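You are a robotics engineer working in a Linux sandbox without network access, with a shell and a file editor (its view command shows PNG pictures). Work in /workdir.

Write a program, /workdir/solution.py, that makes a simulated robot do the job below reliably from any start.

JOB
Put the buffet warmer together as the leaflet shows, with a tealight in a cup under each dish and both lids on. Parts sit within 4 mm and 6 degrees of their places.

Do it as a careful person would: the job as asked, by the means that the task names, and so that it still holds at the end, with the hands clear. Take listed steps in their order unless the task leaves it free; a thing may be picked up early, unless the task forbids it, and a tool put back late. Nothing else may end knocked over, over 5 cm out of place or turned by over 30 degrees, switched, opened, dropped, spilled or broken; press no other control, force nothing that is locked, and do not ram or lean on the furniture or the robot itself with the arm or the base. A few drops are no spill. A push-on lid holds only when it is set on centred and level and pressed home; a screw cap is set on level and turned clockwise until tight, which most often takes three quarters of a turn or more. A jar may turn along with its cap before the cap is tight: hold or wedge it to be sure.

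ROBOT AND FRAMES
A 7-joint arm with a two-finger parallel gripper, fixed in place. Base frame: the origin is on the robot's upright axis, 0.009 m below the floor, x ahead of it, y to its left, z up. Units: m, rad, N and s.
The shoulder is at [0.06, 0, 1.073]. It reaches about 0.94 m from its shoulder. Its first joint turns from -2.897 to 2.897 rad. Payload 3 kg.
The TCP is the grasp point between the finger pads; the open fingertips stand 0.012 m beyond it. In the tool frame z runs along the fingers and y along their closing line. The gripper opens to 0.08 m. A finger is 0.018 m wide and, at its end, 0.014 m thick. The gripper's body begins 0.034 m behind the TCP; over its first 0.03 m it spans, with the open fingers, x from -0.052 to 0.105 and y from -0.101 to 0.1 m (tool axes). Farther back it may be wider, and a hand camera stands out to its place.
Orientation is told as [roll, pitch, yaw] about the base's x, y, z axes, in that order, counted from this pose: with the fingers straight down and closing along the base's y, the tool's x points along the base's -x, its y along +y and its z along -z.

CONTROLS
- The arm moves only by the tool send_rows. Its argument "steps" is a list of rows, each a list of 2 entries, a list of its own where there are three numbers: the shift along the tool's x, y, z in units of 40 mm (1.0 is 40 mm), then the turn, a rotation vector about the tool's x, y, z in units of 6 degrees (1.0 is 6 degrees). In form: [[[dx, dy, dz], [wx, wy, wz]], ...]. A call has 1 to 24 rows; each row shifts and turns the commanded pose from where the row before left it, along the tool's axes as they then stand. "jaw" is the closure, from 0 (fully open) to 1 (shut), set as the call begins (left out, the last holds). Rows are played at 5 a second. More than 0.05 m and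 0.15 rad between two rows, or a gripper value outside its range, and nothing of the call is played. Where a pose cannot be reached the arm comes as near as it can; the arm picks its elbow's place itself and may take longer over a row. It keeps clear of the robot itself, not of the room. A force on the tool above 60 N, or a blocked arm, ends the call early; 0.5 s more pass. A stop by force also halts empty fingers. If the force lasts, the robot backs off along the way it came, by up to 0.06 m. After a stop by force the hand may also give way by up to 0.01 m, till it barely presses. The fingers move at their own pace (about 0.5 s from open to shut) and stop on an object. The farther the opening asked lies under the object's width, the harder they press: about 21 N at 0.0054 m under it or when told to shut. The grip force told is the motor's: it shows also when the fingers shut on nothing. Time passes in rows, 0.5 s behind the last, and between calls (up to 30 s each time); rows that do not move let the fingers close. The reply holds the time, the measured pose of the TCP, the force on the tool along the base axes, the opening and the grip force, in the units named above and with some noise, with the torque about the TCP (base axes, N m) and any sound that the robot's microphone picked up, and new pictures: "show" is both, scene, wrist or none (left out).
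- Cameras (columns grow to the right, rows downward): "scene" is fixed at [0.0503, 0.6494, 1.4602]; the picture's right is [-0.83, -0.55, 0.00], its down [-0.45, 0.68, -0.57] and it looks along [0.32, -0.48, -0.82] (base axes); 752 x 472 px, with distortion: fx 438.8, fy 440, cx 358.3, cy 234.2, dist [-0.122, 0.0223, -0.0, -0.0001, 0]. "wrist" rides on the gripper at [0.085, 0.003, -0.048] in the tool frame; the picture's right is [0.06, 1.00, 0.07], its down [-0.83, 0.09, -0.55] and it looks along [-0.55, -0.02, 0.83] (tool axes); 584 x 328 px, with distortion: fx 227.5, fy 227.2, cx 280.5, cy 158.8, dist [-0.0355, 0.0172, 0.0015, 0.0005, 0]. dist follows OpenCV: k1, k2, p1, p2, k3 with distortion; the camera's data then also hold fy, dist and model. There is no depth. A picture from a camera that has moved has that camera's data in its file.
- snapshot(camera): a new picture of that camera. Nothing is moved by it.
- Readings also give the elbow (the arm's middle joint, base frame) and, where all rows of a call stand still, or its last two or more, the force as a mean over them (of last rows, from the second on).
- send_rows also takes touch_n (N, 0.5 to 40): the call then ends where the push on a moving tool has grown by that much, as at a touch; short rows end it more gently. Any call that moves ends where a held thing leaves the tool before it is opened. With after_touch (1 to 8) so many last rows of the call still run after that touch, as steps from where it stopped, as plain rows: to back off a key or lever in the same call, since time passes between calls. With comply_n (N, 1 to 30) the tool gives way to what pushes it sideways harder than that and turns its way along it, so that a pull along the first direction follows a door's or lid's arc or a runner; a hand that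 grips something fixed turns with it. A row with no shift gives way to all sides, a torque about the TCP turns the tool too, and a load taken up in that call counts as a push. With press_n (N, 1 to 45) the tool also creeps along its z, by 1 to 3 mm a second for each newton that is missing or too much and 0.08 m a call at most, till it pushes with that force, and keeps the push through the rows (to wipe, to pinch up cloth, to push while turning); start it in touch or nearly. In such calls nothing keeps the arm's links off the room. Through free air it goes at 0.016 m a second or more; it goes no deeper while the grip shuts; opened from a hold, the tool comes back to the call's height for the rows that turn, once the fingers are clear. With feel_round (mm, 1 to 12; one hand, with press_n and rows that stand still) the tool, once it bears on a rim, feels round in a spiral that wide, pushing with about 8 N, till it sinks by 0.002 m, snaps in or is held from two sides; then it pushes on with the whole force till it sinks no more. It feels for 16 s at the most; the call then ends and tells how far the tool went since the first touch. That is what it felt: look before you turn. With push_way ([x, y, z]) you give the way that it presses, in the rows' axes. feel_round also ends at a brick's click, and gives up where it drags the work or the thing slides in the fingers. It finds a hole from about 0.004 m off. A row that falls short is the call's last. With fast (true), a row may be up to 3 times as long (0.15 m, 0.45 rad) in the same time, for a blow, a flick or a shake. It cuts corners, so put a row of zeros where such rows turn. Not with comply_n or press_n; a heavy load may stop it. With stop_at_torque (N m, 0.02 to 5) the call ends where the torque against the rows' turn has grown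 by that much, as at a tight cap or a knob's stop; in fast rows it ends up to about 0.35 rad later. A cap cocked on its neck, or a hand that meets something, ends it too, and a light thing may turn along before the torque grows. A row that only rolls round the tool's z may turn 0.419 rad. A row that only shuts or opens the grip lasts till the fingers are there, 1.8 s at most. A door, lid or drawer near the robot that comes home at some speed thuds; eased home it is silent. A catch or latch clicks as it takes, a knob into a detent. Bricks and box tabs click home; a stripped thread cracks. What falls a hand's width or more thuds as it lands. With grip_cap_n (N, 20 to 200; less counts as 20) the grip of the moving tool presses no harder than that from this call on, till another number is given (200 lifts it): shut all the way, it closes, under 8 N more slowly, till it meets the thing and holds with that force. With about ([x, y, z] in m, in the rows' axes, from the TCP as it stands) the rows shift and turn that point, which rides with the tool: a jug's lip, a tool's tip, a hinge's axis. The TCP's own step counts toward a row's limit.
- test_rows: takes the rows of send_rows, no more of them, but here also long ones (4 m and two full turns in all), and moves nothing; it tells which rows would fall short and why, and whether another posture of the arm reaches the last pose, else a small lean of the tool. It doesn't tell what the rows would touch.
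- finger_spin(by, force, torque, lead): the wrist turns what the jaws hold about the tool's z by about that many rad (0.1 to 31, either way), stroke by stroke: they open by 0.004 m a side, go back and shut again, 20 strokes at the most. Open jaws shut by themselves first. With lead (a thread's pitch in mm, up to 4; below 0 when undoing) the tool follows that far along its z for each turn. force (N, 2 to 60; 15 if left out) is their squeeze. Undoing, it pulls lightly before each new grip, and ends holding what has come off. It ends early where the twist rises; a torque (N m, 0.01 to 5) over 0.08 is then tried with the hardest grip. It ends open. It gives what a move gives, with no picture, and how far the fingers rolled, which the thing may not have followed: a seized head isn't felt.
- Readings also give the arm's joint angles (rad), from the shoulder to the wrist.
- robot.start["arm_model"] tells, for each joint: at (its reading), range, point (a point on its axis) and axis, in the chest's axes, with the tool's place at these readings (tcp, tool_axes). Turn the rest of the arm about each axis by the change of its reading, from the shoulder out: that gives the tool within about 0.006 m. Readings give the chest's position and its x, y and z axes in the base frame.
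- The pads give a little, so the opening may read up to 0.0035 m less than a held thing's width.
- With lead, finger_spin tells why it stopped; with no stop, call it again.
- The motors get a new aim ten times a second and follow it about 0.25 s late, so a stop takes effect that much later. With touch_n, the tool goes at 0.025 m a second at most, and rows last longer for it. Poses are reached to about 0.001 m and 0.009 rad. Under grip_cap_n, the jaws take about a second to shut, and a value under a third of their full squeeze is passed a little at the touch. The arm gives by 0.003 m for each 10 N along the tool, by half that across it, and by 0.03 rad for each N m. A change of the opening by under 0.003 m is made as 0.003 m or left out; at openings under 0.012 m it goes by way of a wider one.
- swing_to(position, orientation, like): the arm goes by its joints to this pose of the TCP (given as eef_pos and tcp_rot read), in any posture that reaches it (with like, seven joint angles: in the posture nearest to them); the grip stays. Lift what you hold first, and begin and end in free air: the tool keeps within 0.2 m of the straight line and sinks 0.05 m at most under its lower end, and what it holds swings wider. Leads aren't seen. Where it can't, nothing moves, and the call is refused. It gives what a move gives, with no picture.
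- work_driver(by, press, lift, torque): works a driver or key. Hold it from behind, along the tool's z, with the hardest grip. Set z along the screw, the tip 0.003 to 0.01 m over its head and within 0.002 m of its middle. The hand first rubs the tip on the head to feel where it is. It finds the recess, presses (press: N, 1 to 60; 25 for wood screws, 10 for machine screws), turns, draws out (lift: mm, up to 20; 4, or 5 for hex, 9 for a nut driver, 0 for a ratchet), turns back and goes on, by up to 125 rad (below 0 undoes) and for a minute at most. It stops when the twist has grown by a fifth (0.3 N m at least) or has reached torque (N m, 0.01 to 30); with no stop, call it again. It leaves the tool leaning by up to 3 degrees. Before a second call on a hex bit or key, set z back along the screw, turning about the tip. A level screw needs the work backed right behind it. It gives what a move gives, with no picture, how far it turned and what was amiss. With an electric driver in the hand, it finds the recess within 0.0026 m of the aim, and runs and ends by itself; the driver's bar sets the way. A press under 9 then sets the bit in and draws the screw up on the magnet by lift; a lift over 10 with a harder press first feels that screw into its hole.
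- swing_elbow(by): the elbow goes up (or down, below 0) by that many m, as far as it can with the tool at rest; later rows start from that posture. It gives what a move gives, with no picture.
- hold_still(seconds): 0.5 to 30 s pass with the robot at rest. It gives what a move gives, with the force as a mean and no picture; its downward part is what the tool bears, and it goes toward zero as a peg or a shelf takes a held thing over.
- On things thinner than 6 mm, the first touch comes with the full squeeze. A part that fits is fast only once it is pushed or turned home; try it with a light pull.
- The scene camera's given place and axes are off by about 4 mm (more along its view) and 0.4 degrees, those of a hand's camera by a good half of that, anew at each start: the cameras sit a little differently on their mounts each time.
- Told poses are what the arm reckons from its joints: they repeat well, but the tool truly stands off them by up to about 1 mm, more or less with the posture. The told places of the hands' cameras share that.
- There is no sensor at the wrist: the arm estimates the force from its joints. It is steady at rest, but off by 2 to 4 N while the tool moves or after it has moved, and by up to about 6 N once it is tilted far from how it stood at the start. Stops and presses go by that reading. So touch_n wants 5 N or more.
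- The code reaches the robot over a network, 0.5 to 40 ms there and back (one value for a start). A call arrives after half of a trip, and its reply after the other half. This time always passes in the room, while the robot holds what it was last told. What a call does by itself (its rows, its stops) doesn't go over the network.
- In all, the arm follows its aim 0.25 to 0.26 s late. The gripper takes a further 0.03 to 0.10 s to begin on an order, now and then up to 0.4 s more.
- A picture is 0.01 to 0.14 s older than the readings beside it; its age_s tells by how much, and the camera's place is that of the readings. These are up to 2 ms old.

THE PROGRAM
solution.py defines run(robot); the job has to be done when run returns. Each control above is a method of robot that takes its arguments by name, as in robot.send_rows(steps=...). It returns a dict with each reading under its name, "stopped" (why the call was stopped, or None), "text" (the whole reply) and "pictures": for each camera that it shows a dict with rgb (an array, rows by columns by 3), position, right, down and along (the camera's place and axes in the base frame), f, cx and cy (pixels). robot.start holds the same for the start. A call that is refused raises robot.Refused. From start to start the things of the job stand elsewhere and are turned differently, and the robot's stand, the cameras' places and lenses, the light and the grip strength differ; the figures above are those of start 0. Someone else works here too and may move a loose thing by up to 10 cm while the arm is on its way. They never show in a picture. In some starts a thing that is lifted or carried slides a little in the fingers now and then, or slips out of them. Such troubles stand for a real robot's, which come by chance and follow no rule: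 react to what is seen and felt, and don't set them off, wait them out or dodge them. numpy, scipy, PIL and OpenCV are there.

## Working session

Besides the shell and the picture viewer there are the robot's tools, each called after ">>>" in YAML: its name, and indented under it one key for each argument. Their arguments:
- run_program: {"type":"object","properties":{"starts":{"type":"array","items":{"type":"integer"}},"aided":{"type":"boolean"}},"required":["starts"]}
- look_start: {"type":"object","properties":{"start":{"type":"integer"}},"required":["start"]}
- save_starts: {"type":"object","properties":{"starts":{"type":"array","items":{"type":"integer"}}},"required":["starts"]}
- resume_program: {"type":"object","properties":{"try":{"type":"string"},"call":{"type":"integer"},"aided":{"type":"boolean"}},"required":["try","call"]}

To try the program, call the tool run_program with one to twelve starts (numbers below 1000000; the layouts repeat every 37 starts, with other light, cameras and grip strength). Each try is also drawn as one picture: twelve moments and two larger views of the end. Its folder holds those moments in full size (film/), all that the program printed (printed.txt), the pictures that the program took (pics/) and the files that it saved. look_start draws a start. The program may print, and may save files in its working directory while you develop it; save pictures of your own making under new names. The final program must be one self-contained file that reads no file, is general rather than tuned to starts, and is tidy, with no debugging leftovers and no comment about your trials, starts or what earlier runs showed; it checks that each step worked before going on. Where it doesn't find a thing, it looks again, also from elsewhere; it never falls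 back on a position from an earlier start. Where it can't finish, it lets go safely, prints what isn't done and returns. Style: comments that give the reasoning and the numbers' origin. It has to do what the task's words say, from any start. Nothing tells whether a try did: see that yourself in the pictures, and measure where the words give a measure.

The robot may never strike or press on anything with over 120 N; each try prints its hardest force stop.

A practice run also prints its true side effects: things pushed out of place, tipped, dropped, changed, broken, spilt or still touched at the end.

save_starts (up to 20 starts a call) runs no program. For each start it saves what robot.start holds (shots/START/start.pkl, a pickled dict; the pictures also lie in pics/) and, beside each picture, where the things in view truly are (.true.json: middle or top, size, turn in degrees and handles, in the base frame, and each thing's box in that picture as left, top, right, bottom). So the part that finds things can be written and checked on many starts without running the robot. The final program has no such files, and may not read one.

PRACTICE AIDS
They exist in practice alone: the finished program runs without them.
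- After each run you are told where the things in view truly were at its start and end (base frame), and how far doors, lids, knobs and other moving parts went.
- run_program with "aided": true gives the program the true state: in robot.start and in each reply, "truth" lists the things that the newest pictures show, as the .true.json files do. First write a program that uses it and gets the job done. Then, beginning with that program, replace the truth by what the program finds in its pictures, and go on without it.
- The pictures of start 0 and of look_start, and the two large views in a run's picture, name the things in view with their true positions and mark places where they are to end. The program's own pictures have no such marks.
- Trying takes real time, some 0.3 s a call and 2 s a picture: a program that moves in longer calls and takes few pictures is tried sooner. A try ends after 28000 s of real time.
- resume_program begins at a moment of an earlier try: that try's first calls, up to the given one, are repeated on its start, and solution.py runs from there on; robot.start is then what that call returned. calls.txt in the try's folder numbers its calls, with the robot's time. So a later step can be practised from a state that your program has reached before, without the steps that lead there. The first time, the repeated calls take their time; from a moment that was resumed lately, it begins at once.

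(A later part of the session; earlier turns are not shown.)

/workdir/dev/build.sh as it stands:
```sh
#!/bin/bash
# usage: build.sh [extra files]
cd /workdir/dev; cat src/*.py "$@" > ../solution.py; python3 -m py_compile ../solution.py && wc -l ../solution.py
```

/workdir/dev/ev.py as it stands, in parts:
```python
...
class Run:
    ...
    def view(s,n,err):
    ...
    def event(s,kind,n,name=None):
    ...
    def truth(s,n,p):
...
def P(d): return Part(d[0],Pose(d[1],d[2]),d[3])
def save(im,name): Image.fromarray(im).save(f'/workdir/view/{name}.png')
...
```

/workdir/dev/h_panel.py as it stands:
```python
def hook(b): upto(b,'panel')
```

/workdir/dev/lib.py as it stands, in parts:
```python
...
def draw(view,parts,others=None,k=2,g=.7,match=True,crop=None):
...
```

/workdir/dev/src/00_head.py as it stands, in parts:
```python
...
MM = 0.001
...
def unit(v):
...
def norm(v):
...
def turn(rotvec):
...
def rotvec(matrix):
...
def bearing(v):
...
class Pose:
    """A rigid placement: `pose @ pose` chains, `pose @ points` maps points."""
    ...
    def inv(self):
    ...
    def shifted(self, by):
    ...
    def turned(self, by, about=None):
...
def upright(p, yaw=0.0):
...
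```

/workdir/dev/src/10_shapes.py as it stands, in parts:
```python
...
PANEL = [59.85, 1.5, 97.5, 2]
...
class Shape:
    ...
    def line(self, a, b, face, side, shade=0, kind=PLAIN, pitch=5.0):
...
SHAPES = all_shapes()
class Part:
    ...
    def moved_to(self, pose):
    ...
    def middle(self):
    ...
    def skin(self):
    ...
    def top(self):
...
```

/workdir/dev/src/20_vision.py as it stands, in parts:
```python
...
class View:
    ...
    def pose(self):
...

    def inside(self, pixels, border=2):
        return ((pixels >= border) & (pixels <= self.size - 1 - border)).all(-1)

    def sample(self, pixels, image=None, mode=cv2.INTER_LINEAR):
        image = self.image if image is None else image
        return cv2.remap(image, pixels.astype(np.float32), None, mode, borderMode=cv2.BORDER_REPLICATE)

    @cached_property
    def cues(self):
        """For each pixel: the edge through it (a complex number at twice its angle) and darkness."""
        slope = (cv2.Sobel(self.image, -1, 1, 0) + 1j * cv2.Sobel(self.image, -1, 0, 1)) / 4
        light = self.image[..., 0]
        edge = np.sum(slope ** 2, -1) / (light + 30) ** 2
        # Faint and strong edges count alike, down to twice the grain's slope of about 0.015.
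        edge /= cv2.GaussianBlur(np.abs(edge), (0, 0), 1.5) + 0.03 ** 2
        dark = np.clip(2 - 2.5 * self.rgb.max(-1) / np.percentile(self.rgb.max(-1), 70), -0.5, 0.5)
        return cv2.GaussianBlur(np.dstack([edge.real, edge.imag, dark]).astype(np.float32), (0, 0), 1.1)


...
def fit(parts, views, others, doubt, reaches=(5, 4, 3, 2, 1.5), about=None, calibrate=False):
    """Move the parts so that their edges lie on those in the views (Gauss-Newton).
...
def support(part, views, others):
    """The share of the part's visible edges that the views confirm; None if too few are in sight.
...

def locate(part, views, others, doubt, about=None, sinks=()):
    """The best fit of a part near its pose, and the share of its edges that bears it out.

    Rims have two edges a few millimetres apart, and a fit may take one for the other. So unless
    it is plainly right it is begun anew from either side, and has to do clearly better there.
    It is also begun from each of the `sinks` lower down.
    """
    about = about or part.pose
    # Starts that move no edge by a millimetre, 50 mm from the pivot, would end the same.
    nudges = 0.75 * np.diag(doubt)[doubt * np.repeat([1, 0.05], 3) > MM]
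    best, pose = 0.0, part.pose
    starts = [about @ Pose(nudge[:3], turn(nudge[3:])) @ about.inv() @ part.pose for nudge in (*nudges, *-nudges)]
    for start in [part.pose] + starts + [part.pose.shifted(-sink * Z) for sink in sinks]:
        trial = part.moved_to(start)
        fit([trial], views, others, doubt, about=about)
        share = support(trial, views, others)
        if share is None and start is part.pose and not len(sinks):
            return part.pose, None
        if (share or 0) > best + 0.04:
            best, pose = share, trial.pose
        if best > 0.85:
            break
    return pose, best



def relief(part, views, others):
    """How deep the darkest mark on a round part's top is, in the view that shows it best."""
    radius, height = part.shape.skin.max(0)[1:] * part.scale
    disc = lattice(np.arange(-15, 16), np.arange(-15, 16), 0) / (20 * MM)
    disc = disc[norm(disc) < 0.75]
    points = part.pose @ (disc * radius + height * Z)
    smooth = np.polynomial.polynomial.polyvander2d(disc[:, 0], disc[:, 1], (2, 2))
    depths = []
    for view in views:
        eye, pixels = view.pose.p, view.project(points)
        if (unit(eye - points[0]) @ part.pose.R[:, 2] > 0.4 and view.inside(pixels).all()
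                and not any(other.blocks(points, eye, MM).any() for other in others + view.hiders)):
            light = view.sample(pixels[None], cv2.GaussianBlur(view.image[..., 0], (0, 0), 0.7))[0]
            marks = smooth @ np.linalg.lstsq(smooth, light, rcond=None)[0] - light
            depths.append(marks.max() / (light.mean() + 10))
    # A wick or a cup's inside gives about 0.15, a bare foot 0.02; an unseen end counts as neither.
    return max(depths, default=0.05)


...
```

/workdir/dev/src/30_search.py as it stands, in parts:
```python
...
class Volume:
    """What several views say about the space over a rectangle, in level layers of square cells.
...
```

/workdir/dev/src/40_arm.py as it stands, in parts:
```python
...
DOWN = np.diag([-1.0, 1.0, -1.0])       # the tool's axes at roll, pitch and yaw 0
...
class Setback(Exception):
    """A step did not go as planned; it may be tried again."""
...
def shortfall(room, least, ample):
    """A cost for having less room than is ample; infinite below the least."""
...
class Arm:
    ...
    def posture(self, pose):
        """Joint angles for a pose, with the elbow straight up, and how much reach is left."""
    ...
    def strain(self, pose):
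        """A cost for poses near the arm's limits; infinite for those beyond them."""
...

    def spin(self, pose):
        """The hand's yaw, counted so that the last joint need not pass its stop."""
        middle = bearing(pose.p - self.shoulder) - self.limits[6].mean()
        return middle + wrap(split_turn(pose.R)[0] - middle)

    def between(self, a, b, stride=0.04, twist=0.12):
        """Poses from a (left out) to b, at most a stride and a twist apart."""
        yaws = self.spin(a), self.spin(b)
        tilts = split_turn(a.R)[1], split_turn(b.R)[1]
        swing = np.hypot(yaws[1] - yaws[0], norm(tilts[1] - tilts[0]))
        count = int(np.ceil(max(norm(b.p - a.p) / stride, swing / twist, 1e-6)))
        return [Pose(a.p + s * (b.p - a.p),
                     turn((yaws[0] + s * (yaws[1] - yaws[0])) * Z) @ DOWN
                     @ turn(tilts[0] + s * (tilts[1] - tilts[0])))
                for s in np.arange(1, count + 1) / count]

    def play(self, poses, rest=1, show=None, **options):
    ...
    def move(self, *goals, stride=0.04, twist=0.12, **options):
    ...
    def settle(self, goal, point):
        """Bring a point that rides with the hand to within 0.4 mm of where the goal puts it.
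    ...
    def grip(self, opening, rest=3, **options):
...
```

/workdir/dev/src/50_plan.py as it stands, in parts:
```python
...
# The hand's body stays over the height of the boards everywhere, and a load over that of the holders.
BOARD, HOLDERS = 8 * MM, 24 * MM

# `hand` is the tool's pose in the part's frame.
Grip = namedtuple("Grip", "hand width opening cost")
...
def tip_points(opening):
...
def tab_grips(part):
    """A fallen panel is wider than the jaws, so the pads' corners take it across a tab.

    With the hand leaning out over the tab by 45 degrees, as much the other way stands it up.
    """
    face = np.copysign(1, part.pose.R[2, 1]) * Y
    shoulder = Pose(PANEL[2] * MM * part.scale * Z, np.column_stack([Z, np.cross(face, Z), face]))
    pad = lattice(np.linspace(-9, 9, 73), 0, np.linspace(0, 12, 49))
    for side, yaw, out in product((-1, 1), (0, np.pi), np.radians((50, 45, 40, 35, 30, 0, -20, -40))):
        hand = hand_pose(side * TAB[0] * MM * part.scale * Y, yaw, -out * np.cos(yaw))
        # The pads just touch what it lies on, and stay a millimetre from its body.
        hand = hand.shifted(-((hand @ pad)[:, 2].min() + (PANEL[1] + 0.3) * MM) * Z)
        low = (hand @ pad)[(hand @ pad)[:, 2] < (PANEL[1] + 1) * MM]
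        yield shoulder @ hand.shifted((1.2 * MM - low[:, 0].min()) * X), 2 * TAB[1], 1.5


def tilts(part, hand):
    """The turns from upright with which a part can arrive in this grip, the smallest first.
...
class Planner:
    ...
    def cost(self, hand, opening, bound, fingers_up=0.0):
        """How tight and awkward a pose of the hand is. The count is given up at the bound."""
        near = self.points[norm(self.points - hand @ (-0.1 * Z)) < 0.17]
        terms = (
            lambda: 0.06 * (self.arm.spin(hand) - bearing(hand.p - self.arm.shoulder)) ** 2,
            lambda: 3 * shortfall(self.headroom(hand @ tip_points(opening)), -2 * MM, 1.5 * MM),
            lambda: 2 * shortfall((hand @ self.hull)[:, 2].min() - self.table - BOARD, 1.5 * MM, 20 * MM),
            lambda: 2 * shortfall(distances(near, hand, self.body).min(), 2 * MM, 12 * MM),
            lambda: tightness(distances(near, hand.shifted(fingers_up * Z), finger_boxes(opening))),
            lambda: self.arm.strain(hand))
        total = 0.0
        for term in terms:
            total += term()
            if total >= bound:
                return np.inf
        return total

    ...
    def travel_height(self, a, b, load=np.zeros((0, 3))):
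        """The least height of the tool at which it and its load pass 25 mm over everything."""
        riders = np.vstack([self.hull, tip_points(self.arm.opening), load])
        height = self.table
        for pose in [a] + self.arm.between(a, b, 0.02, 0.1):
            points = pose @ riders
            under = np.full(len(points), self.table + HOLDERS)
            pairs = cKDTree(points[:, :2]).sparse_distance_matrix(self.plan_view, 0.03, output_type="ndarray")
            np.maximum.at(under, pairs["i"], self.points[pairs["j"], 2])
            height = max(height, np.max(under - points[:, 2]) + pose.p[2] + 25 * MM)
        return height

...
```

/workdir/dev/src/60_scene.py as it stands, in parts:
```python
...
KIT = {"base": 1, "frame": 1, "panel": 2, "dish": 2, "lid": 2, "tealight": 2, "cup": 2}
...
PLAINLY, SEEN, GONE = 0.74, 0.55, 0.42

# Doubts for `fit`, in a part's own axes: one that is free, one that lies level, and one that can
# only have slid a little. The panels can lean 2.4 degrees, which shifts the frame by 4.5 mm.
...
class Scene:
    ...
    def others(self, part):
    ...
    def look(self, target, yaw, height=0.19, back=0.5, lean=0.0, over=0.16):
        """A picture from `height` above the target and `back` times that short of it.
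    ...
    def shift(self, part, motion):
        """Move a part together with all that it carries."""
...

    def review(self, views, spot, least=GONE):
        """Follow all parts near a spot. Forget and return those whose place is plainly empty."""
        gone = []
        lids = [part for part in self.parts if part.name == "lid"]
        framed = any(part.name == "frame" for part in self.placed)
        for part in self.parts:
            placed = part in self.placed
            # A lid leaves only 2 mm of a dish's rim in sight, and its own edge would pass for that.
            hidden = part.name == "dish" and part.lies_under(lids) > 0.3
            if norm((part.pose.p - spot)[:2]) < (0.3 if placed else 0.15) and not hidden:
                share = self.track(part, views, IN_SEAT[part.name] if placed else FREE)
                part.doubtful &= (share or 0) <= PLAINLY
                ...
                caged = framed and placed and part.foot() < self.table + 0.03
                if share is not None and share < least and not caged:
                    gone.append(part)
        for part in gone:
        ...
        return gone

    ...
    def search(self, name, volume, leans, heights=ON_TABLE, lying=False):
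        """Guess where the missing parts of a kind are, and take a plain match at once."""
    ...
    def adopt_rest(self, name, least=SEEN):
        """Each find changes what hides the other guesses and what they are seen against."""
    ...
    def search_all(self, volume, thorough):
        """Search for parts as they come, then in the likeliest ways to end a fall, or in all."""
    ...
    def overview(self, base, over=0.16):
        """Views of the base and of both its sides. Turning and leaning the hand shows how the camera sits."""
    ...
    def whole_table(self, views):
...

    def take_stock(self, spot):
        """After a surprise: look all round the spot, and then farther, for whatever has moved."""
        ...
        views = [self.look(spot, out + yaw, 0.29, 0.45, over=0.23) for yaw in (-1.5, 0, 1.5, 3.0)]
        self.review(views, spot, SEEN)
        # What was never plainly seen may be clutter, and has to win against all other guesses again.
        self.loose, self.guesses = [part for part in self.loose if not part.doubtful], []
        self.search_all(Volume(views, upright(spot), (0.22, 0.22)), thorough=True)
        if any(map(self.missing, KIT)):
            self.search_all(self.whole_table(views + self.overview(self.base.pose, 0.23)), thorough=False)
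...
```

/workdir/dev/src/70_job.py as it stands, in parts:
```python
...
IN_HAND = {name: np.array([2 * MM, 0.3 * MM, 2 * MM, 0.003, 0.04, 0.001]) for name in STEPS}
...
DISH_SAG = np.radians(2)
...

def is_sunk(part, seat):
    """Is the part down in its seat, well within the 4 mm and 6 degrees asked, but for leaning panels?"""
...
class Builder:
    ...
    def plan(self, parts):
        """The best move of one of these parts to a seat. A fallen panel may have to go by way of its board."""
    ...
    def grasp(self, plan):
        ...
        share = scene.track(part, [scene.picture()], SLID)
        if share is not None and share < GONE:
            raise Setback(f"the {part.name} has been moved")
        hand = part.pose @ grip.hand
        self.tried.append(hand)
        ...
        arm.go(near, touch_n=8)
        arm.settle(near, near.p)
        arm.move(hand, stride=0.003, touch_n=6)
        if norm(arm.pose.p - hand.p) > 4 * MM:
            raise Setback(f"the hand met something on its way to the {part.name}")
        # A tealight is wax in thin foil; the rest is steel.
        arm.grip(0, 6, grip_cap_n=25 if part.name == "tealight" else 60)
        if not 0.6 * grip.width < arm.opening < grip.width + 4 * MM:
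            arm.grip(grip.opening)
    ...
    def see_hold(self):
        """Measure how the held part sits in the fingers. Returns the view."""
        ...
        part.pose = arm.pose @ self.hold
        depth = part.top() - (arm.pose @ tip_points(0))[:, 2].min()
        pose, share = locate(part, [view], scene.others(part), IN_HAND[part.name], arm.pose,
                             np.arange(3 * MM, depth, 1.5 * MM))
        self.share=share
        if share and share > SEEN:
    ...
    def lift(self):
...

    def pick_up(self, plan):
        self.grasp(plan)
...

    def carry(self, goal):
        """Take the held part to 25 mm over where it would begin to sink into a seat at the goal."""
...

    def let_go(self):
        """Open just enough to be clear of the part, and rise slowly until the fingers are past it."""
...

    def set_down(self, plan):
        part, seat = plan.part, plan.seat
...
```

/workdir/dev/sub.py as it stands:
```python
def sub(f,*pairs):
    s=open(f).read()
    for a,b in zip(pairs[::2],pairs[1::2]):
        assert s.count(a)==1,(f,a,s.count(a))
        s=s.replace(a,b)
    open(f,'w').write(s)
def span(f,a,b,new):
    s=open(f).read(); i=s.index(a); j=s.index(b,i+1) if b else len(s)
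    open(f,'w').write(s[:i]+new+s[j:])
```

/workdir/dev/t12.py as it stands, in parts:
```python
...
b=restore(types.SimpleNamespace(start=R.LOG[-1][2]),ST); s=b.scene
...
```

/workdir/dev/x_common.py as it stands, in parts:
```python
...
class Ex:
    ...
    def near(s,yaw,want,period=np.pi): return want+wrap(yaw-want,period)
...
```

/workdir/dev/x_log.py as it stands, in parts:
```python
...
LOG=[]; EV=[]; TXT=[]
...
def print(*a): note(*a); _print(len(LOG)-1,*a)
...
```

View /workdir/view/ev.png

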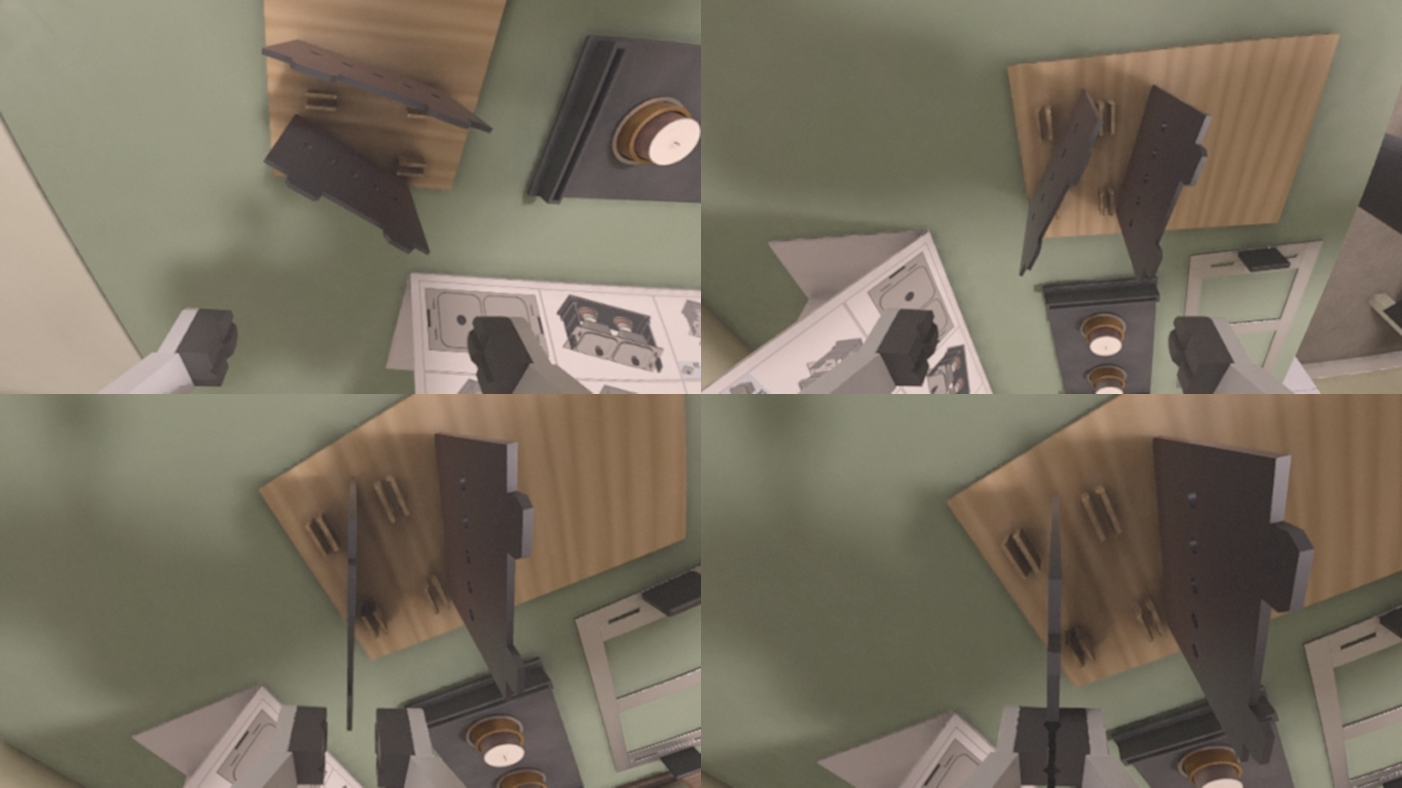

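```bash
cd /workdir/dev; cat > t23.py <<'E'
from ev import *
def fk(start,q):
    m=start['arm_model']; T=Pose(start['chest position']); out=[]
    for p,a,q0,qq in zip(m['point'],m['axis'],m['at'],q):
        out.append((T@np.array(p),T.R@unit(a))); T=T@Pose().turned(unit(a)*(qq-q0),np.array(p))
    return out,T@np.array(m['tcp'])
if __name__=='__main__':
  for d in sorted(glob.glob('/workdir/runs/0[12][024]_*/log.pkl')):
    run=d.split('/')[-2]
    try: R=Run(run)
    except Exception: continue
    ev=[e for e in R.EV if e[0] in('track','survey')]; res=[]
    for n,l in enumerate(R.LOG):
        e=[x for x in ev if x[1][-1]<=n][-1]; r=l[2]
        J,tcp=fk(R.LOG[0][2],r['joint angles']); w,h=J[5]
        if w[2]>1.0: continue
        pts=np.vstack([P(x).skin() for x in [e[3]]+e[4]])
        ds=[norm(pts-w-k*h).min() for k in (-.08,-.04,0,.04,.08)]
        res.append((min(ds[2:]),n,np.round(ds,3),w.round(3),h.round(2),r['joint angles'][5]))
    res.sort(key=lambda x:x[0])
    for x in res[:4 if '55' in run else 1]: print(run,*x[1:])
E
python3 t23.py
```

```text
Traceback (most recent call last):
  File "/workdir/dev/t23.py", line 14, in <module>
    e=[x for x in ev if x[1][-1]<=n][-1]; r=l[2]
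      ~~~~~~~~~~~~~~~~~~~~~~~~~~~~~~^^^^
IndexError: list index out of range
```

```bash
cd /workdir/dev; sed -i 's/e=\[x for x in ev if x\[1\]\[-1\]<=n\]\[-1\]/e=(ev[:1]+[x for x in ev if x[1][-1]<=n])[-1]/' t23.py; python3 t23.py
```

```text
Traceback (most recent call last):
  File "/workdir/dev/t23.py", line 14, in <module>
    e=(ev[:1]+[x for x in ev if x[1][-1]<=n])[-1]; r=l[2]
      ~~~~~~~~~~~~~~~~~~~~~~~~~~~~~~~~~~~~~~~^^^^
IndexError: list index out of range
```

```bash
cd /workdir/dev; sed -i 's/    for n,l in enumerate(R.LOG):/    for n,l in enumerate(R.LOG if ev else []):/' t23.py; python3 t23.py 2>&1 | tail -50
```

```text
010_start7 99 [0.211 0.183 0.16  0.142 0.131] [0.716 0.042 0.975] [-0.03  1.    0.01] 0.843
010_start9 157 [0.173 0.19  0.187 0.19  0.2  ] [0.539 0.387 0.985] [-0.61  0.8   0.01] 0.773
012_start10 33 [0.165 0.14  0.122 0.116 0.117] [0.738 0.055 0.961] [0.06 1.   0.  ] 0.962
012_start16 160 [0.19  0.167 0.151 0.14  0.139] [0.745 0.17  0.966] [-0.2   0.95  0.23] 1.033
012_start17 94 [0.207 0.179 0.154 0.134 0.12 ] [0.62  0.152 0.972] [-0.14  0.99 -0.01] 0.63
012_start19 203 [0.197 0.187 0.184 0.187 0.198] [0.546 0.333 0.983] [-0.59  0.81  0.  ] 0.681
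012_start2 96 [0.223 0.19  0.161 0.137 0.122] [0.673 0.11  0.977] [0.11 0.99 0.  ] 0.798
012_start4 424 [0.22  0.226 0.205 0.19  0.183] [0.712 0.226 0.999] [-0.12  0.97  0.2 ] 0.845
012_start5 212 [0.208 0.179 0.155 0.138 0.127] [0.678 0.242 0.974] [-0.34  0.94 -0.  ] 0.887
012_start8 34 [0.208 0.2   0.176 0.151 0.133] [0.648 0.301 0.958] [-0.38  0.92 -0.01] 0.855
014_start1 110 [0.23  0.208 0.188 0.167 0.152] [0.55  0.272 0.977] [-0.29  0.96 -0.01] 0.616
014_start11 70 [0.177 0.151 0.127 0.113 0.11 ] [0.637 0.205 0.965] [-0.27  0.96  0.  ] 0.712
014_start12 145 [0.216 0.2   0.191 0.181 0.159] [0.604 0.136 0.97 ] [ 0.15  0.99 -0.  ] 0.663
014_start13 154 [0.192 0.194 0.187 0.166 0.152] [0.504 0.255 0.938] [-0.52  0.8  -0.29] 0.14
014_start18 35 [0.154 0.132 0.114 0.109 0.113] [0.709 0.184 0.953] [-0.17  0.99 -0.01] 0.906
014_start19 159 [0.23  0.206 0.179 0.157 0.142] [0.684 0.068 0.965] [0.06 1.   0.  ] 0.766
014_start3 206 [0.173 0.146 0.127 0.117 0.119] [0.68  0.164 0.972] [0.08 1.   0.01] 0.883
014_start4 75 [0.192 0.162 0.136 0.116 0.105] [0.718 0.243 0.959] [-0.24  0.97 -0.05] 1.011
014_start6 62 [0.196 0.168 0.144 0.127 0.12 ] [0.564 0.118 0.965] [ 0.2   0.98 -0.01] 0.569
014_start7 106 [0.202 0.174 0.151 0.132 0.124] [0.724 0.064 0.979] [ 0.19  0.98 -0.01] 0.988
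014_start8 76 [0.191 0.163 0.138 0.121 0.115] [0.645 0.311 0.96 ] [-0.27  0.96 -0.  ] 0.897
014_start9 89 [0.228 0.219 0.216 0.191 0.172] [0.572 0.174 0.967] [ 0.13  0.99 -0.01] 0.627
020_start14 135 [0.189 0.161 0.137 0.122 0.117] [0.625 0.279 0.972] [-0.07  1.   -0.  ] 0.862
020_start15 149 [0.204 0.175 0.15  0.13  0.12 ] [0.698 0.017 0.963] [ 0.35  0.94 -0.01] 0.909
020_start37 146 [0.217 0.196 0.181 0.169 0.156] [0.718 0.109 0.985] [-0.12  0.99  0.  ] 0.887
020_start38 96 [0.229 0.208 0.189 0.169 0.155] [0.553 0.27  0.977] [-0.33  0.94  0.  ] 0.623
020_start39 104 [0.221 0.188 0.158 0.134 0.118] [0.673 0.111 0.976] [ 0.12  0.99 -0.01] 0.801
020_start42 141 [0.213 0.185 0.161 0.144 0.132] [0.683 0.234 0.976] [-0.41  0.91  0.  ] 0.904
020_start47 35 [0.153 0.131 0.117 0.117 0.114] [0.738 0.067 0.96 ] [ 0.2   0.98 -0.  ] 1.028
020_start48 36 [0.172 0.145 0.122 0.11  0.109] [0.634 0.215 0.965] [-0.18  0.98 -0.01] 0.73
020_start49 40 [0.217 0.2   0.192 0.179 0.157] [0.606 0.139 0.972] [ 0.17  0.99 -0.01] 0.686
020_start53 191 [0.188 0.165 0.149 0.138 0.138] [0.741 0.174 0.965] [-0.18  0.96  0.22] 0.997
020_start54 111 [0.189 0.161 0.138 0.125 0.124] [0.626 0.186 0.974] [ 0.25  0.97 -0.  ] 0.897
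020_start55 296 [0.162 0.146 0.11  0.077 0.045] [0.648 0.295 0.877] [-0.29  0.95 -0.12] 0.215
020_start55 292 [0.167 0.144 0.108 0.075 0.045] [0.644 0.295 0.88 ] [-0.28  0.95 -0.12] 0.227
020_start55 291 [0.168 0.144 0.108 0.075 0.046] [0.644 0.296 0.881] [-0.28  0.95 -0.12] 0.229
020_start55 294 [0.167 0.144 0.109 0.076 0.046] [0.645 0.295 0.88 ] [-0.28  0.95 -0.13] 0.227
```

```bash
cd /workdir; for r in 015_start11 016_start11 017_start11; do echo $r; grep -E "PICK|held|in hand|Setback|down" runs/$r/notes.txt | cut -c1-190 | head -24; done; python3 - <<'E'
import pickle
L=pickle.load(open('runs/020_start55/log.pkl','rb'))[0]
for n in (252,253,254,255): print(n,L[n][2]['eef_pos'],L[n][2]['contact_force'])
E
```

```text
015_start11
 17 PICK panel cost 0.24 [0.0, 0.0, 79.9] lean [0. 0. 0.] q [0.49 0.55 0.   1.98 0.05 0.53 1.18] ('base', 0)
 24   held 0.0029 31.2 [ 1.14   0.7   -0.677  1.937  0.728  0.681  0.747]
 26   in hand panel 0.67 [-0.2, 0.3, -0.0] [0.1 0.3 0. ] foot [0.3, 0.2, -0.0] 0.0029 err [-0.2, 0.8, 0.1] tilt 4.3/4 before err [-0.4, 0.6, 0.0] tilt 4.4/4
 29   in hand panel 0.7 [-0.5, 0.0, 0.2] [-0.  -0.2  0. ] foot [-0.8, 0.1, 0.2] 0.0029 err [-0.4, 0.0, -0.1] tilt 0.5/1 before err [-0.8, -0.4, 0.1] tilt 0.4/1
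 32   down True [0.1, 0.2, -0.1] [1.5 0.7 3.2]
 46 PICK panel cost 0.08 [0.0, 0.0, 79.9] lean [0. 0. 0.] q [ 0.67  0.56  0.    1.94  0.06  0.65 -0.17] None
 58   held 0.0029 30.7 [ 1.086  0.613 -0.428  1.927  0.445  0.695 -0.415]
 68 Setback: no panel is in sight and within reach.
 78 Setback: no panel is in sight and within reach.
 89 Setback: no panel is in sight and within reach.
100 Setback: no panel is in sight and within reach.
111 Setback: no panel is in sight and within reach.
016_start11
 17 PICK panel cost 0.25 [0.0, 0.0, 79.9] lean [0. 0. 0.] q [0.49 0.55 0.   1.98 0.05 0.53 1.18] ('base', 0)
 26   held 0.0029 31.2 [ 1.124  0.691 -0.66   1.941  0.719  0.672  0.754]
 28   in hand panel 0.61 [-0.5, 0.3, 0.7] [0.  0.5 0. ] foot [0.2, 0.2, 0.7] 0.0029 err [-0.0, 0.3, 0.5] tilt 4.6/5 before err [-0.4, 0.2, 1.2] tilt 4.6/5
 31   in hand panel 0.66 [0.2, 0.4, -0.9] [ 0.  -0.6  0. ] foot [-0.6, 0.4, -0.9] 0.0029 err [-0.8, 0.7, 0.5] tilt 0.8/1 before err [-0.6, 0.3, -0.4] tilt 0.3/1
 33   down True [0.0, -0.4, 0.7] [0.6 0.1 4.2]
 47 PICK panel cost 0.08 [0.0, 0.0, 79.9] lean [0. 0. 0.] q [ 0.7   0.56  0.    1.95 -0.08  0.63 -0.04] None
 56   held 0.0029 31.4 [ 1.138  0.616 -0.454  1.941  0.351  0.663 -0.318]
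 71 PICK panel cost 4.85 [33.5, 13.1, 102.8] lean [  0. -60.   0.] q [ 0.62  1.07  0.    1.21  0.14  0.34 -3.34] ('base', 0)
 83   held 0.0205 31.4 [ 0.354  0.929  0.168  1.765 -0.152 -0.052 -3.267]
 85   in hand panel 0.86 [-0.6, 0.2, 0.2] [ 0.3 -0.1 -0.1] foot [-0.7, -0.2, 0.1] 0.0205 err [-0.3, -1.1, -0.2] tilt 90.0/90 before err [0.2, -0.8, 0.1] tilt 90.1/90
 90   in hand panel 0.95 [0.4, -0.1, 0.2] [ 0.2 -0.6 -0. ] foot [-0.4, -0.3, 1.1] 0.0205 err [-0.1, 0.4, 1.1] tilt 0.8/1 before err [0.1, -0.1, 1.3] tilt 0.3/1
 96   down True [0.4, -0.4, 0.4] [-1.4 -1.4  6.9]
110 PICK panel cost 0.07 [0.0, 0.0, 79.9] lean [0. 0. 0.] q [ 1.08  0.61  0.    1.86 -0.05  0.69  0.32] None
117   held 0.0029 31.4 [ 1.234  0.616 -0.168  1.852  0.105  0.695  0.22 ]
017_start11
 16 PICK panel cost 3.13 [-33.5, 12.6, 103.1] lean [  0. 110.  -0.] q [ 0.63  1.26  0.    0.81 -0.02  1.42 -0.06] ('board', 0)
 24   held 0.0209 30.5 [ 0.838  1.328 -0.468  0.761  0.429  1.482 -0.202]
 26   in hand panel 0.79 [0.5, 0.1, -0.1] [-0.2 -0.4  0. ] foot [0.6, -0.1, -0.7] 0.0209 err [-0.5, 0.7, 0.4] tilt 90.5/90 before err [-0.2, 0.9, -0.1] tilt 90.0/90
 30   in hand panel 0.9 [0.3, 0.2, -0.6] [-0.2  0.1  0. ] foot [0.3, 0.1, -0.2] 0.0209 err [-0.9, -0.6, 1.2] tilt 89.8/89 before err [-0.8, -0.5, 0.8] tilt 89.9/89
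 34   down True [-0.1, 0.1, 2.2] [ 1.7 -1.1  3. ]
 43 Setback: the panel does not yet sit right.
 59 PICK panel cost 1.79 [-33.5, 13.1, 102.8] lean [ 0. 60. -0.] q [ 0.39  0.63  0.    2.01  1.04  0.58 -2.14] ('base', 0)
 67   held 0.0205 31.4 [ 0.585  0.642 -0.202  1.998  1.18   0.654 -2.203]
 69   in hand panel 0.66 [0.2, 0.0, -0.6] [-0.1  1.   0. ] foot [1.4, 0.1, 0.9] 0.0205 err [-0.4, -0.9, -0.2] tilt 89.0/90 before err [-0.3, -0.2, 0.4] tilt 90.0/90
 70    send_rows stopped in row 4: the held thing left the tool; the commanded pose is  [0.6022, 0.2625, 0.8812] [-0.5, -1.8, 2.8] 0.0
 70 Setback: the part slipped out of the fingers.
 87 PICK panel cost 2.79 [-33.5, 13.1, 102.8] lean [ 0. 60. -0.] q [ 0.4   0.63  0.    2.01  1.06  0.57 -2.15] ('base', 0)
 94   held 0.0209 30.8 [ 0.492  0.632 -0.101  2.007  1.131  0.607 -2.187]
 96   in hand panel 0.68 [0.4, -0.0, -0.8] [-0.3  0.   0. ] foot [0.5, 0.3, -0.6] 0.0209 err [-1.3, -0.7, 0.1] tilt 90.0/90 before err [-1.2, 0.0, -0.2] tilt 90.0/90
100   in hand panel 0.79 [-0.7, 0.0, 0.2] [-0.1 -0.   0. ] foot [-0.7, 0.1, 0.3] 0.0209 err [-1.1, -0.8, 0.2] tilt 0.3/1 before err [-1.0, -0.8, 0.9] tilt 0.3/1
102   down True [-0.0, -0.1, 0.5] [-0.6 -0.5  2.3]
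116 PICK panel cost 0.09 [0.0, 0.0, 79.9] lean [0. 0. 0.] q [1.06 0.6  0.   1.87 0.06 0.66 0.22] None
128   held 0.0029 31.1 [ 1.248  0.609 -0.197  1.871  0.236  0.667  0.108]
252 [0.8374, 0.275, 0.7832] [0.4, 2.1, 0.0]
253 [0.8393, 0.2721, 0.7571] [0.9, 1.6, 0.2]
254 [0.8394, 0.2721, 0.7572] [1.1, 1.5, 0.2]
255 [0.839, 0.2723, 0.7831] [0.8, 1.9, -0.6]
```

```bash
cd /workdir/dev; cp -r src /tmp/src020; python3 - <<'E'
from sub import *
f='src/40_arm.py'
sub(f,'''    def spin(self, pose):
''','''    def wrist_balls(self, pose):
        """The middles of the balls that the wrist may fill; the forearm joins it from one side.

        The arm picks its elbow's place itself. That swings the forearm by up to 0.3 rad, and the
        wrist round the tool by the more, the nearer forearm and tool are to one line.
        """
        q, _ = self.posture(pose)
        play = np.arctan2(0.3, np.sin(q[5]))
        hinge = np.array([(self.wrist[1], side, -self.wrist[0]) for side in (0, 0.04, 0.08)])
        return np.vstack([pose @ Pose(R=turn((swing - q[6]) * Z)) @ hinge for swing in (-play, 0, play)])

    def drawn_in(self, pose):
        """The pose, shifted toward the arm's axis until 15 mm of reach are left."""
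        lack = max(0, 15 * MM - self.posture(pose)[1])
        return pose.shifted(-lack * unit((pose.p - self.shoulder) * (1, 1, 0)))

    def spin(self, pose):
''','''        return [Pose(a.p + s * (b.p - a.p),
                     turn((yaws[0] + s * (yaws[1] - yaws[0])) * Z) @ DOWN
                     @ turn(tilts[0] + s * (tilts[1] - tilts[0])))
                for s in np.arange(1, count + 1) / count]
''','''        way = [Pose(a.p + s * (b.p - a.p),
                    turn((yaws[0] + s * (yaws[1] - yaws[0])) * Z) @ DOWN
                    @ turn(tilts[0] + s * (tilts[1] - tilts[0])))
               for s in np.arange(1, count) / count]
        # Turning a leaning hand swings the wrist about, perhaps farther out than at either end.
        return [self.drawn_in(pose) if swing > 0.2 else pose for pose in way] + [b]
''')
f='src/50_plan.py'
sub(f,'''BOARD, HOLDERS = 8 * MM, 24 * MM
''','''BOARD, HOLDERS = 8 * MM, 24 * MM
WRIST_RADIUS = 50 * MM
''','''            lambda: self.arm.strain(hand))
''','''            lambda: self.arm.strain(hand),
            lambda: 2 * shortfall(self.cloud.query(self.arm.wrist_balls(hand))[0].min() - WRIST_RADIUS, 0, 20 * MM))
''','''            points = pose @ riders
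''','''            points = np.vstack([pose @ riders, self.arm.wrist_balls(pose) - WRIST_RADIUS * Z])
''','''    @cached_property
    def plan_view(self):''','''    @cached_property
    def cloud(self):
        return cKDTree(self.points)

    @cached_property
    def plan_view(self):''')
f='src/20_vision.py'
sub(f,'''    about = about or part.pose
''','''    about = about or upright(part.pose.p, part.pose.yaw)
''')
f='src/60_scene.py'
sub(f,'''# Doubts for `fit`, in a part's own axes:''','''# Doubts for `fit`, in level axes along the part:''',
'''    def review(self, views, spot, least=GONE):
        """Follow all parts near a spot. Forget and return those whose place is plainly empty."""
''','''    def review(self, views, spot, least=GONE, spared=()):
        """Follow all parts near a spot. Forget and return those whose place is plainly empty."""
''','''        framed = any(part.name == "frame" for part in self.placed)
''','''        framed = any(part.name == "frame" and part.top() > self.table + 0.1 for part in self.parts)
''','''share < least and not caged:''','''share < least and not caged and part not in spared:''')
span(f,'''        self.review(views, spot, SEEN)
''','''        if any(map(self.missing, KIT)):''','''        near, self.guesses = Volume(views, upright(spot), (0.22, 0.22)), []
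        # What has fallen may hide what is in place, so that is judged only after a first search.
        self.review(views, spot, SEEN, spared=self.placed)
        # What was never plainly seen may be clutter, and has to win against all other guesses again.
        self.loose = [part for part in self.loose if not part.doubtful]
        self.search_all(near, thorough=True)
        if self.review(views, spot, SEEN, spared=self.loose):
            self.search_all(near, thorough=True)
''')
f='src/70_job.py'
sub(f,'''        arm.settle(near, near.p)
        arm.move(hand, stride=0.003, touch_n=6)
''','''        arm.settle(near, near.p)
        self.close_on(part, grip)

    def close_on(self, part, grip):
        arm, hand = self.arm, part.pose @ grip.hand
        arm.move(hand, stride=0.003, touch_n=6)
''')
span(f,'''    def pick_up(self, plan):''','''    def carry(self, goal):''','''    def lifts_firmly(self, grip):
        """Lift the part that has just been gripped. Returns whether it has come along."""
        self.lift()
        if self.held.name == "dish":
            self.hold = self.hold.turned(np.copysign(DISH_SAG, self.hold.p[1]) * X, np.zeros(3))
        self.see_hold()
        slide = self.hold @ grip.hand
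        return norm(slide.p) < 7 * MM and norm(rotvec(slide.R)) < 0.15

    def pick_up(self, plan):
        self.grasp(plan)
        if not self.lifts_firmly(plan.grip):
            # The fingers stay around it while they take it anew, or a panel could topple.
            self.arm.move(self.origin @ self.hold.inv(), stride=1.5 * MM, touch_n=6)
            self.open_hand(plan.grip.opening)
            self.close_on(plan.part, plan.grip)
            if not self.lifts_firmly(plan.grip):
                raise Setback(f"the {plan.part.name} keeps sliding in the fingers")

''')
span(f,'''    def let_go(self):''','''    def set_down(self, plan):''','''    def open_hand(self, opening):
        arm = self.arm
        self.scene.shift(self.held, arm.pose @ self.hold @ self.held.pose.inv())
        self.held, arm.load_width = None, 0
        arm.grip(opening, 4)

    def let_go(self):
        """Open just enough to be clear of the part, and rise slowly until the fingers are past it."""
        self.open_hand(self.arm.opening + 10 * MM)
        self.arm.move(self.arm.pose.shifted(0.04 * Z), stride=0.01)

''')
sub(f,'''            if share is not None and share < GONE:
                self.spot = part.middle()
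''','''            if share is not None and share < GONE and part in self.scene.placed:
                self.spot = part.middle()
''')
E
./build.sh x_log.py; cat t12.py | head -40
```

```text
1939 ../solution.py
from mkresume import *
import time,types
ST=state('014_start11',206)
R=Run('015_start11'); e=[e for e in R.EV if e[0]=='stock'][-1]; ST['parts']=e[3]+e[4]
b=restore(types.SimpleNamespace(start=R.LOG[-1][2]),ST); s=b.scene
flat=[p for p in s.loose if p.name=='panel'][0]
pl=Planner(s,flat); print((flat.skin()[:,2].min()-s.table)*1000)
def terms(self,hand,opening,fingers_up=0):
    near = self.points[norm(self.points - hand @ (-0.1 * Z)) < 0.17]
    return np.array([(self.arm.spin(hand) - bearing(hand.p - self.arm.shoulder)), 1000*self.headroom(hand @ tip_points(opening)),1000*((hand @ self.hull)[:, 2].min() - self.table - BOARD),1000*distances(near, hand, self.body).min(),1000*distances(near, hand.shifted(fingers_up * Z), finger_boxes(opening)).min(),self.arm.strain(hand)]).round(1)
seat=b.free_seats('panel')[0]
for hand,w,c in tab_grips(flat):
    h=flat.pose@hand
    print(np.degrees(split_turn(h.R)[1][1]).round(),terms(pl,h,.027),*[terms(pl,seat.pose@upright((0,0,0),y)@hand,.03,.007) for y in (0,np.pi)])
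t=time.time(); pl=b.plan('panel',[flat],b.free_seats('panel')); h=flat.pose@pl.grip.hand; print(pl.cost,pl.seat.pose.p,pl.grip.hand.p*1000,np.degrees(split_turn(h.R)[1]),b.arm.posture(h),b.arm.posture(pl.seat.pose@pl.grip.hand),time.time()-t)
flat.pose=pl.seat.pose
t=time.time(); pl=b.plan('panel',[flat],b.free_seats('panel')); h=flat.pose@pl.grip.hand; print(pl.cost,pl.seat.pose.p,pl.grip.hand.p*1000,np.degrees(split_turn(h.R)[1]),b.arm.posture(h),b.arm.posture(pl.seat.pose@pl.grip.hand),time.time()-t)
v=R.view(sorted(R.files)[-1],ST['error']); im=cv2.resize(gam(v.rgb,.7),None,fx=2,fy=2,interpolation=cv2.INTER_CUBIC)
ims=[]
for n in sorted(R.files)[-4:]:
    v=R.view(n,ST['error']); im=cv2.resize(gam(v.rgb,.7),None,fx=3,fy=3,interpolation=cv2.INTER_CUBIC)
    px=v.project(np.vstack([f.skin() for f in s.fixtures if f.name=='holders']))
    for p in px: cv2.circle(im,tuple(((p+.5)*3-.5).astype(int)),1,(0,255,0),-1)
    ims.append(cv2.getRectSubPix(im,(500,400),tuple(px.mean(0)*3)))
save(np.vstack([np.hstack(ims[:2]),np.hstack(ims[2:])]),'ev')
```

```bash
cd /workdir/dev; python3 - <<'E'
from sub import *
f='src/60_scene.py'
span(f,'''    def take_stock(self, spot):''',None,'''    def find_missing(self, views, spot):
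        """Search near the spot, and if need be look over the whole table."""
        self.guesses = []
        self.search_all(Volume(views, upright(spot), (0.22, 0.22)), thorough=True)
        if any(map(self.missing, KIT)):
            self.search_all(self.whole_table(views + self.overview(self.base.pose, 0.23)), thorough=False)
        for name in KIT:
            self.adopt_rest(name)

    def take_stock(self, spot):
        """After a surprise: look all round the spot for whatever has moved."""
        spot = np.r_[spot[:2], self.table]
        out = bearing(spot - self.arm.shoulder)
        views = [self.look(spot, out + yaw, 0.29, 0.45, over=0.23) for yaw in (-1.5, 0, 1.5, 3.0)]
        self.review(views, spot, SEEN, spared=self.placed)
        # What was never plainly seen may be clutter, and has to win against all other guesses again.
        self.loose = [part for part in self.loose if not part.doubtful]
        self.find_missing(views, spot)
        # What has fallen may hide what is in place, so that is judged only now.
        if self.review(views, spot, SEEN, spared=self.loose):
            self.find_missing(views, spot)

''')
f='src/20_vision.py'
span(f,'''def locate(part, views, others, doubt, about=None, sinks=()):''','''def relief(''','''def locate(part, views, others, doubt, about=None, also=()):
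    """The best fit of a part near its pose, or `also` near these, and the support for it.

    Rims have two edges a few millimetres apart, and a fit may take one for the other. So unless
    it is plainly right it is begun anew from either side, and has to do clearly better there.
    """
    about = about or upright(part.pose.p, part.pose.yaw)
    # Starts that move no edge by a millimetre, 50 mm from the pivot, would end the same.
    nudges = 0.75 * np.diag(doubt)[doubt * np.repeat([1, 0.05], 3) > MM]
    best, pose = 0.0, part.pose
    starts = [about @ Pose(nudge[:3], turn(nudge[3:])) @ about.inv() @ part.pose for nudge in (*nudges, *-nudges)]
    for start in (part.pose, *starts, *also):
        trial = part.moved_to(start)
        fit([trial], views, others, doubt, about=about)
        share = support(trial, views, others)
        if share is None and start is part.pose and not also:
            return part.pose, None
        if (share or 0) > best + 0.04:
            best, pose = share, trial.pose
        if best > 0.85:
            break
    return pose, best


''')
f='src/70_job.py'
sub(f,'''        depth = part.top() - (arm.pose @ tip_points(0))[:, 2].min()
        pose, share = locate(part, [view], scene.others(part), IN_HAND[part.name], arm.pose,
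                             np.arange(3 * MM, depth, 1.5 * MM))
''','''        pose, share = locate(part, [view], scene.others(part), IN_HAND[part.name], arm.pose, slid(part, arm.pose))
''','''def is_sunk(part, seat):''','''def slid(part, hand):
    """Where its weight may have taken a held part: straight down, or round the fingertips."""
    tip = min(hand @ tip_points(0)[1::3], key=lambda point: point[2])
    lever = np.cross(Z, part.middle() - tip)
    return ([part.pose.shifted(-sink * Z) for sink in np.arange(3 * MM, part.top() - tip[2], 1.5 * MM)]
            + [part.pose.turned(swing * unit(lever), tip) for swing in (0.1, 0.2, 0.3) if norm(lever) > 0.02])


def is_sunk(part, seat):''')
f='src/50_plan.py'
sub(f,'''        # The pads just touch what it lies on, and stay a millimetre from its body.''','''        # The pads press lightly on what it lies on, and stay a millimetre from its body.''','(PANEL[1] + 0.3) * MM','(PANEL[1] + 0.7) * MM')
E
./build.sh x_log.py; cat > t24.py <<'E'
from ev import *
for run,n in (('020_start55',256),('017_start11',26),('017_start11',69),('017_start11',96)):
    R=Run(run); e=R.event('hand',n); p=P(e[2]); O=[P(d) for d in e[4] if d[0] in SHAPES]; v=R.view(n,e[5]); h=R.pose(n)
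    pose,sh=locate(p,[v],O,IN_HAND[p.name],h,slid(p,h)); print(run,n,sh,np.degrees(pose.tilt),R.truth(n,p)['tilt'],(p.moved_to(pose).middle()-R.truth(n,p)['centre'])*1000)
E
python3 t24.py
```

```text
1947 ../solution.py
020_start55 256 0.6592640372383843 96.27990225681782 83 [ 0.0786  1.5247 10.9384]
017_start11 26 0.7916961115158802 90.45724630926205 90 [-0.5218  0.7342  0.3682]
017_start11 69 0.6622831834312747 88.9532385592449 90 [-0.4027 -0.9308 -0.1522]
017_start11 96 0.6754107781039674 89.96269896806162 90 [-1.3152 -0.6536  0.1189]
```

```bash
cd /workdir/dev; cat > t24.py <<'E'
from ev import *
run,n='020_start55',256
R=Run(run); e=R.event('hand',n); p=P(e[2]); O=[P(d) for d in e[4] if d[0] in SHAPES]; v=R.view(n,e[5]); h=R.pose(n)
ims=[]
for st in [p.pose]+slid(p,h)[-3:]:
    t=p.moved_to(st); fit([t],[v],O,IN_HAND['panel'],about=h); print(np.degrees(st.tilt),np.degrees(t.pose.tilt),support(t,[v],O),(t.middle()-R.truth(n,p)['centre'])*1000); ims.append(draw(v,[t],O,k=2,crop=(600,450)))
save(np.vstack([np.hstack(ims[i:i+2]) for i in range(0,len(ims),2)]),'ev')
E
python3 t24.py
```

```text
99.90679299738323 97.8018077389303 0.5620257169948542 [ 0.9551  0.4671 11.5261]
95.18993600151623 96.27990225681782 0.6592640372383843 [ 0.0786  1.5247 10.9384]
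90.45639933362607 90.94243007000523 0.25418939777639 [-0.0365  0.9047  3.5279]
85.72141177072132 85.120321319233 0.18167309026094985 [ 0.7873  0.2917 -3.3893]
```

View /workdir/view/ev.png

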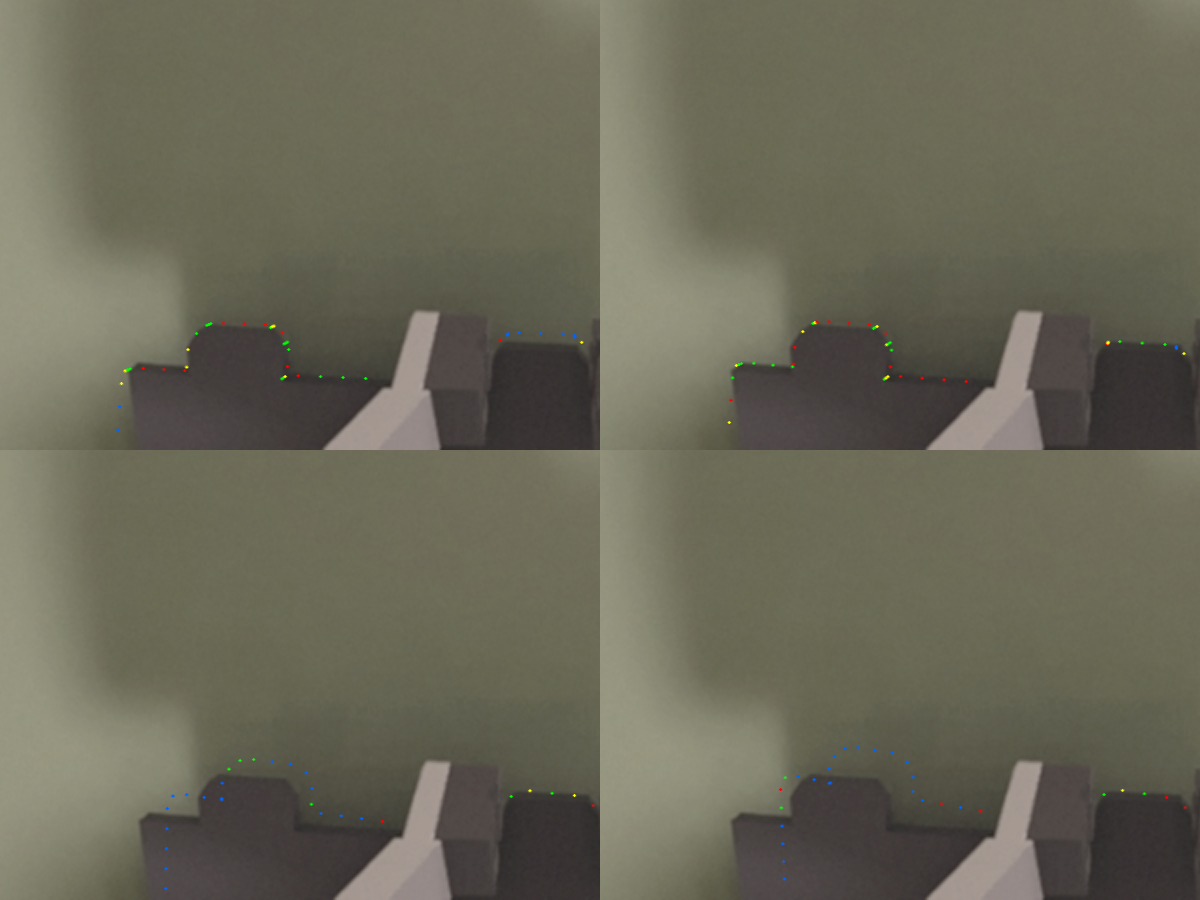

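```bash
cd /workdir/dev; python3 - <<'E'
from sub import *
f='src/70_job.py'
sub(f,'''    lever = np.cross(Z, part.middle() - tip)
''','''    lever = hand.R[:, 1] * (np.cross(Z, part.middle() - tip) @ hand.R[:, 1])
''')
E
./build.sh x_log.py; python3 t24.py
python3 mkresume.py 020_start42 278; echo "def hook(b): upto(b,'lid')" > h_all.py; ./build.sh x_log.py x_resume.py h_all.py; sed -n 277,281p ../runs/020_start42/calls.txt | cut -c1-150
```

```text
1947 ../solution.py
99.90679299738323 97.8018077389303 0.5620257169948542 [ 0.9551  0.4671 11.5261]
94.220265073879 90.90999983259324 0.5715618636307032 [ 0.4778 -0.2597  6.5089]
88.53310674957609 83.81277512402362 0.7147274172980936 [ 0.4766 -0.9016  0.4013]
82.84616614112205 82.53261873599358 0.7078467306588279 [ 0.8306 -1.1091 -0.2669]
1974 ../solution.py
277 500.9 s send_rows
278 502.4 s send_rows
279 505.0 s send_rows
280 505.9 s send_rows
281 509.2 s send_rows
```

>>> resume_program:
  try: "020_start42"
  call: 278
  aided: true

```text
start 42: the program ran to its end; ended at 819 s after 191 calls; force stops 0; side effects: none; picture: runs/021_start42/film.png
truly, at the start (base frame, m): warmer base middle [0.521, 0.58, 0.758], turned -46.0 degrees; top frame middle [0.378, 0.45, 0.759], turned -44.0 degrees; side panel middle [0.676, 0.352, 0.804], turned -22.0 degrees; burner cup middle [0.521, 0.319, 0.76], turned -116.0 degrees; tealight middle [0.761, 0.269, 0.756], turned 79.0 degrees; small steel dish middle [0.239, 0.646, 0.776], turned 112.0 degrees; small steel lid middle [0.247, 0.843, 0.768], turned -74.0 degrees; side panel middle [0.712, 0.382, 0.804], turned 129.0 degrees; burner cup middle [0.597, 0.252, 0.76], turned 116.0 degrees; tealight middle [0.66, 0.255, 0.764], turned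 32.0 degrees; small steel dish middle [0.353, 0.723, 0.776], turned -149.0 degrees; small steel lid middle [0.129, 0.756, 0.768], turned -60.0 degrees; slotted board middle [0.639, 0.322, 0.756], turned -51.0 degrees
truly, at the end (base frame, m): warmer base middle [0.521, 0.58, 0.758], turned -46.0 degrees; top frame middle [0.522, 0.58, 0.86], turned -46.0 degrees; side panel middle [0.602, 0.498, 0.805], turned 44.0 degrees; small steel dish middle [0.485, 0.618, 0.828], turned 134.0 degrees; small steel lid middle [0.559, 0.543, 0.861], turned -46.0 degrees; side panel middle [0.442, 0.663, 0.805], turned -136.0 degrees; small steel dish middle [0.558, 0.542, 0.828], turned 134.0 degrees; small steel lid middle [0.485, 0.619, 0.861], turned -46.0 degrees; buffet warmer leaflet middle [0.74, 0.62, 0.878], turned -49.0 degrees; slotted board middle [0.639, 0.322, 0.756], turned -51.0 degrees
191 c -1,0,z17 1,1,z17|t 1,1,z24 1,0,z24|p 0,1,z64 0,1,z64|f 1,1,z122|d 1,1,z88 -1,0,z88|l -1,2,z123 1,1,z123
```

```bash
cd /workdir/dev; python3 mkresume.py 020_start55 197; ./build.sh x_log.py x_resume.py h_panel.py
```

```text
1974 ../solution.py
```

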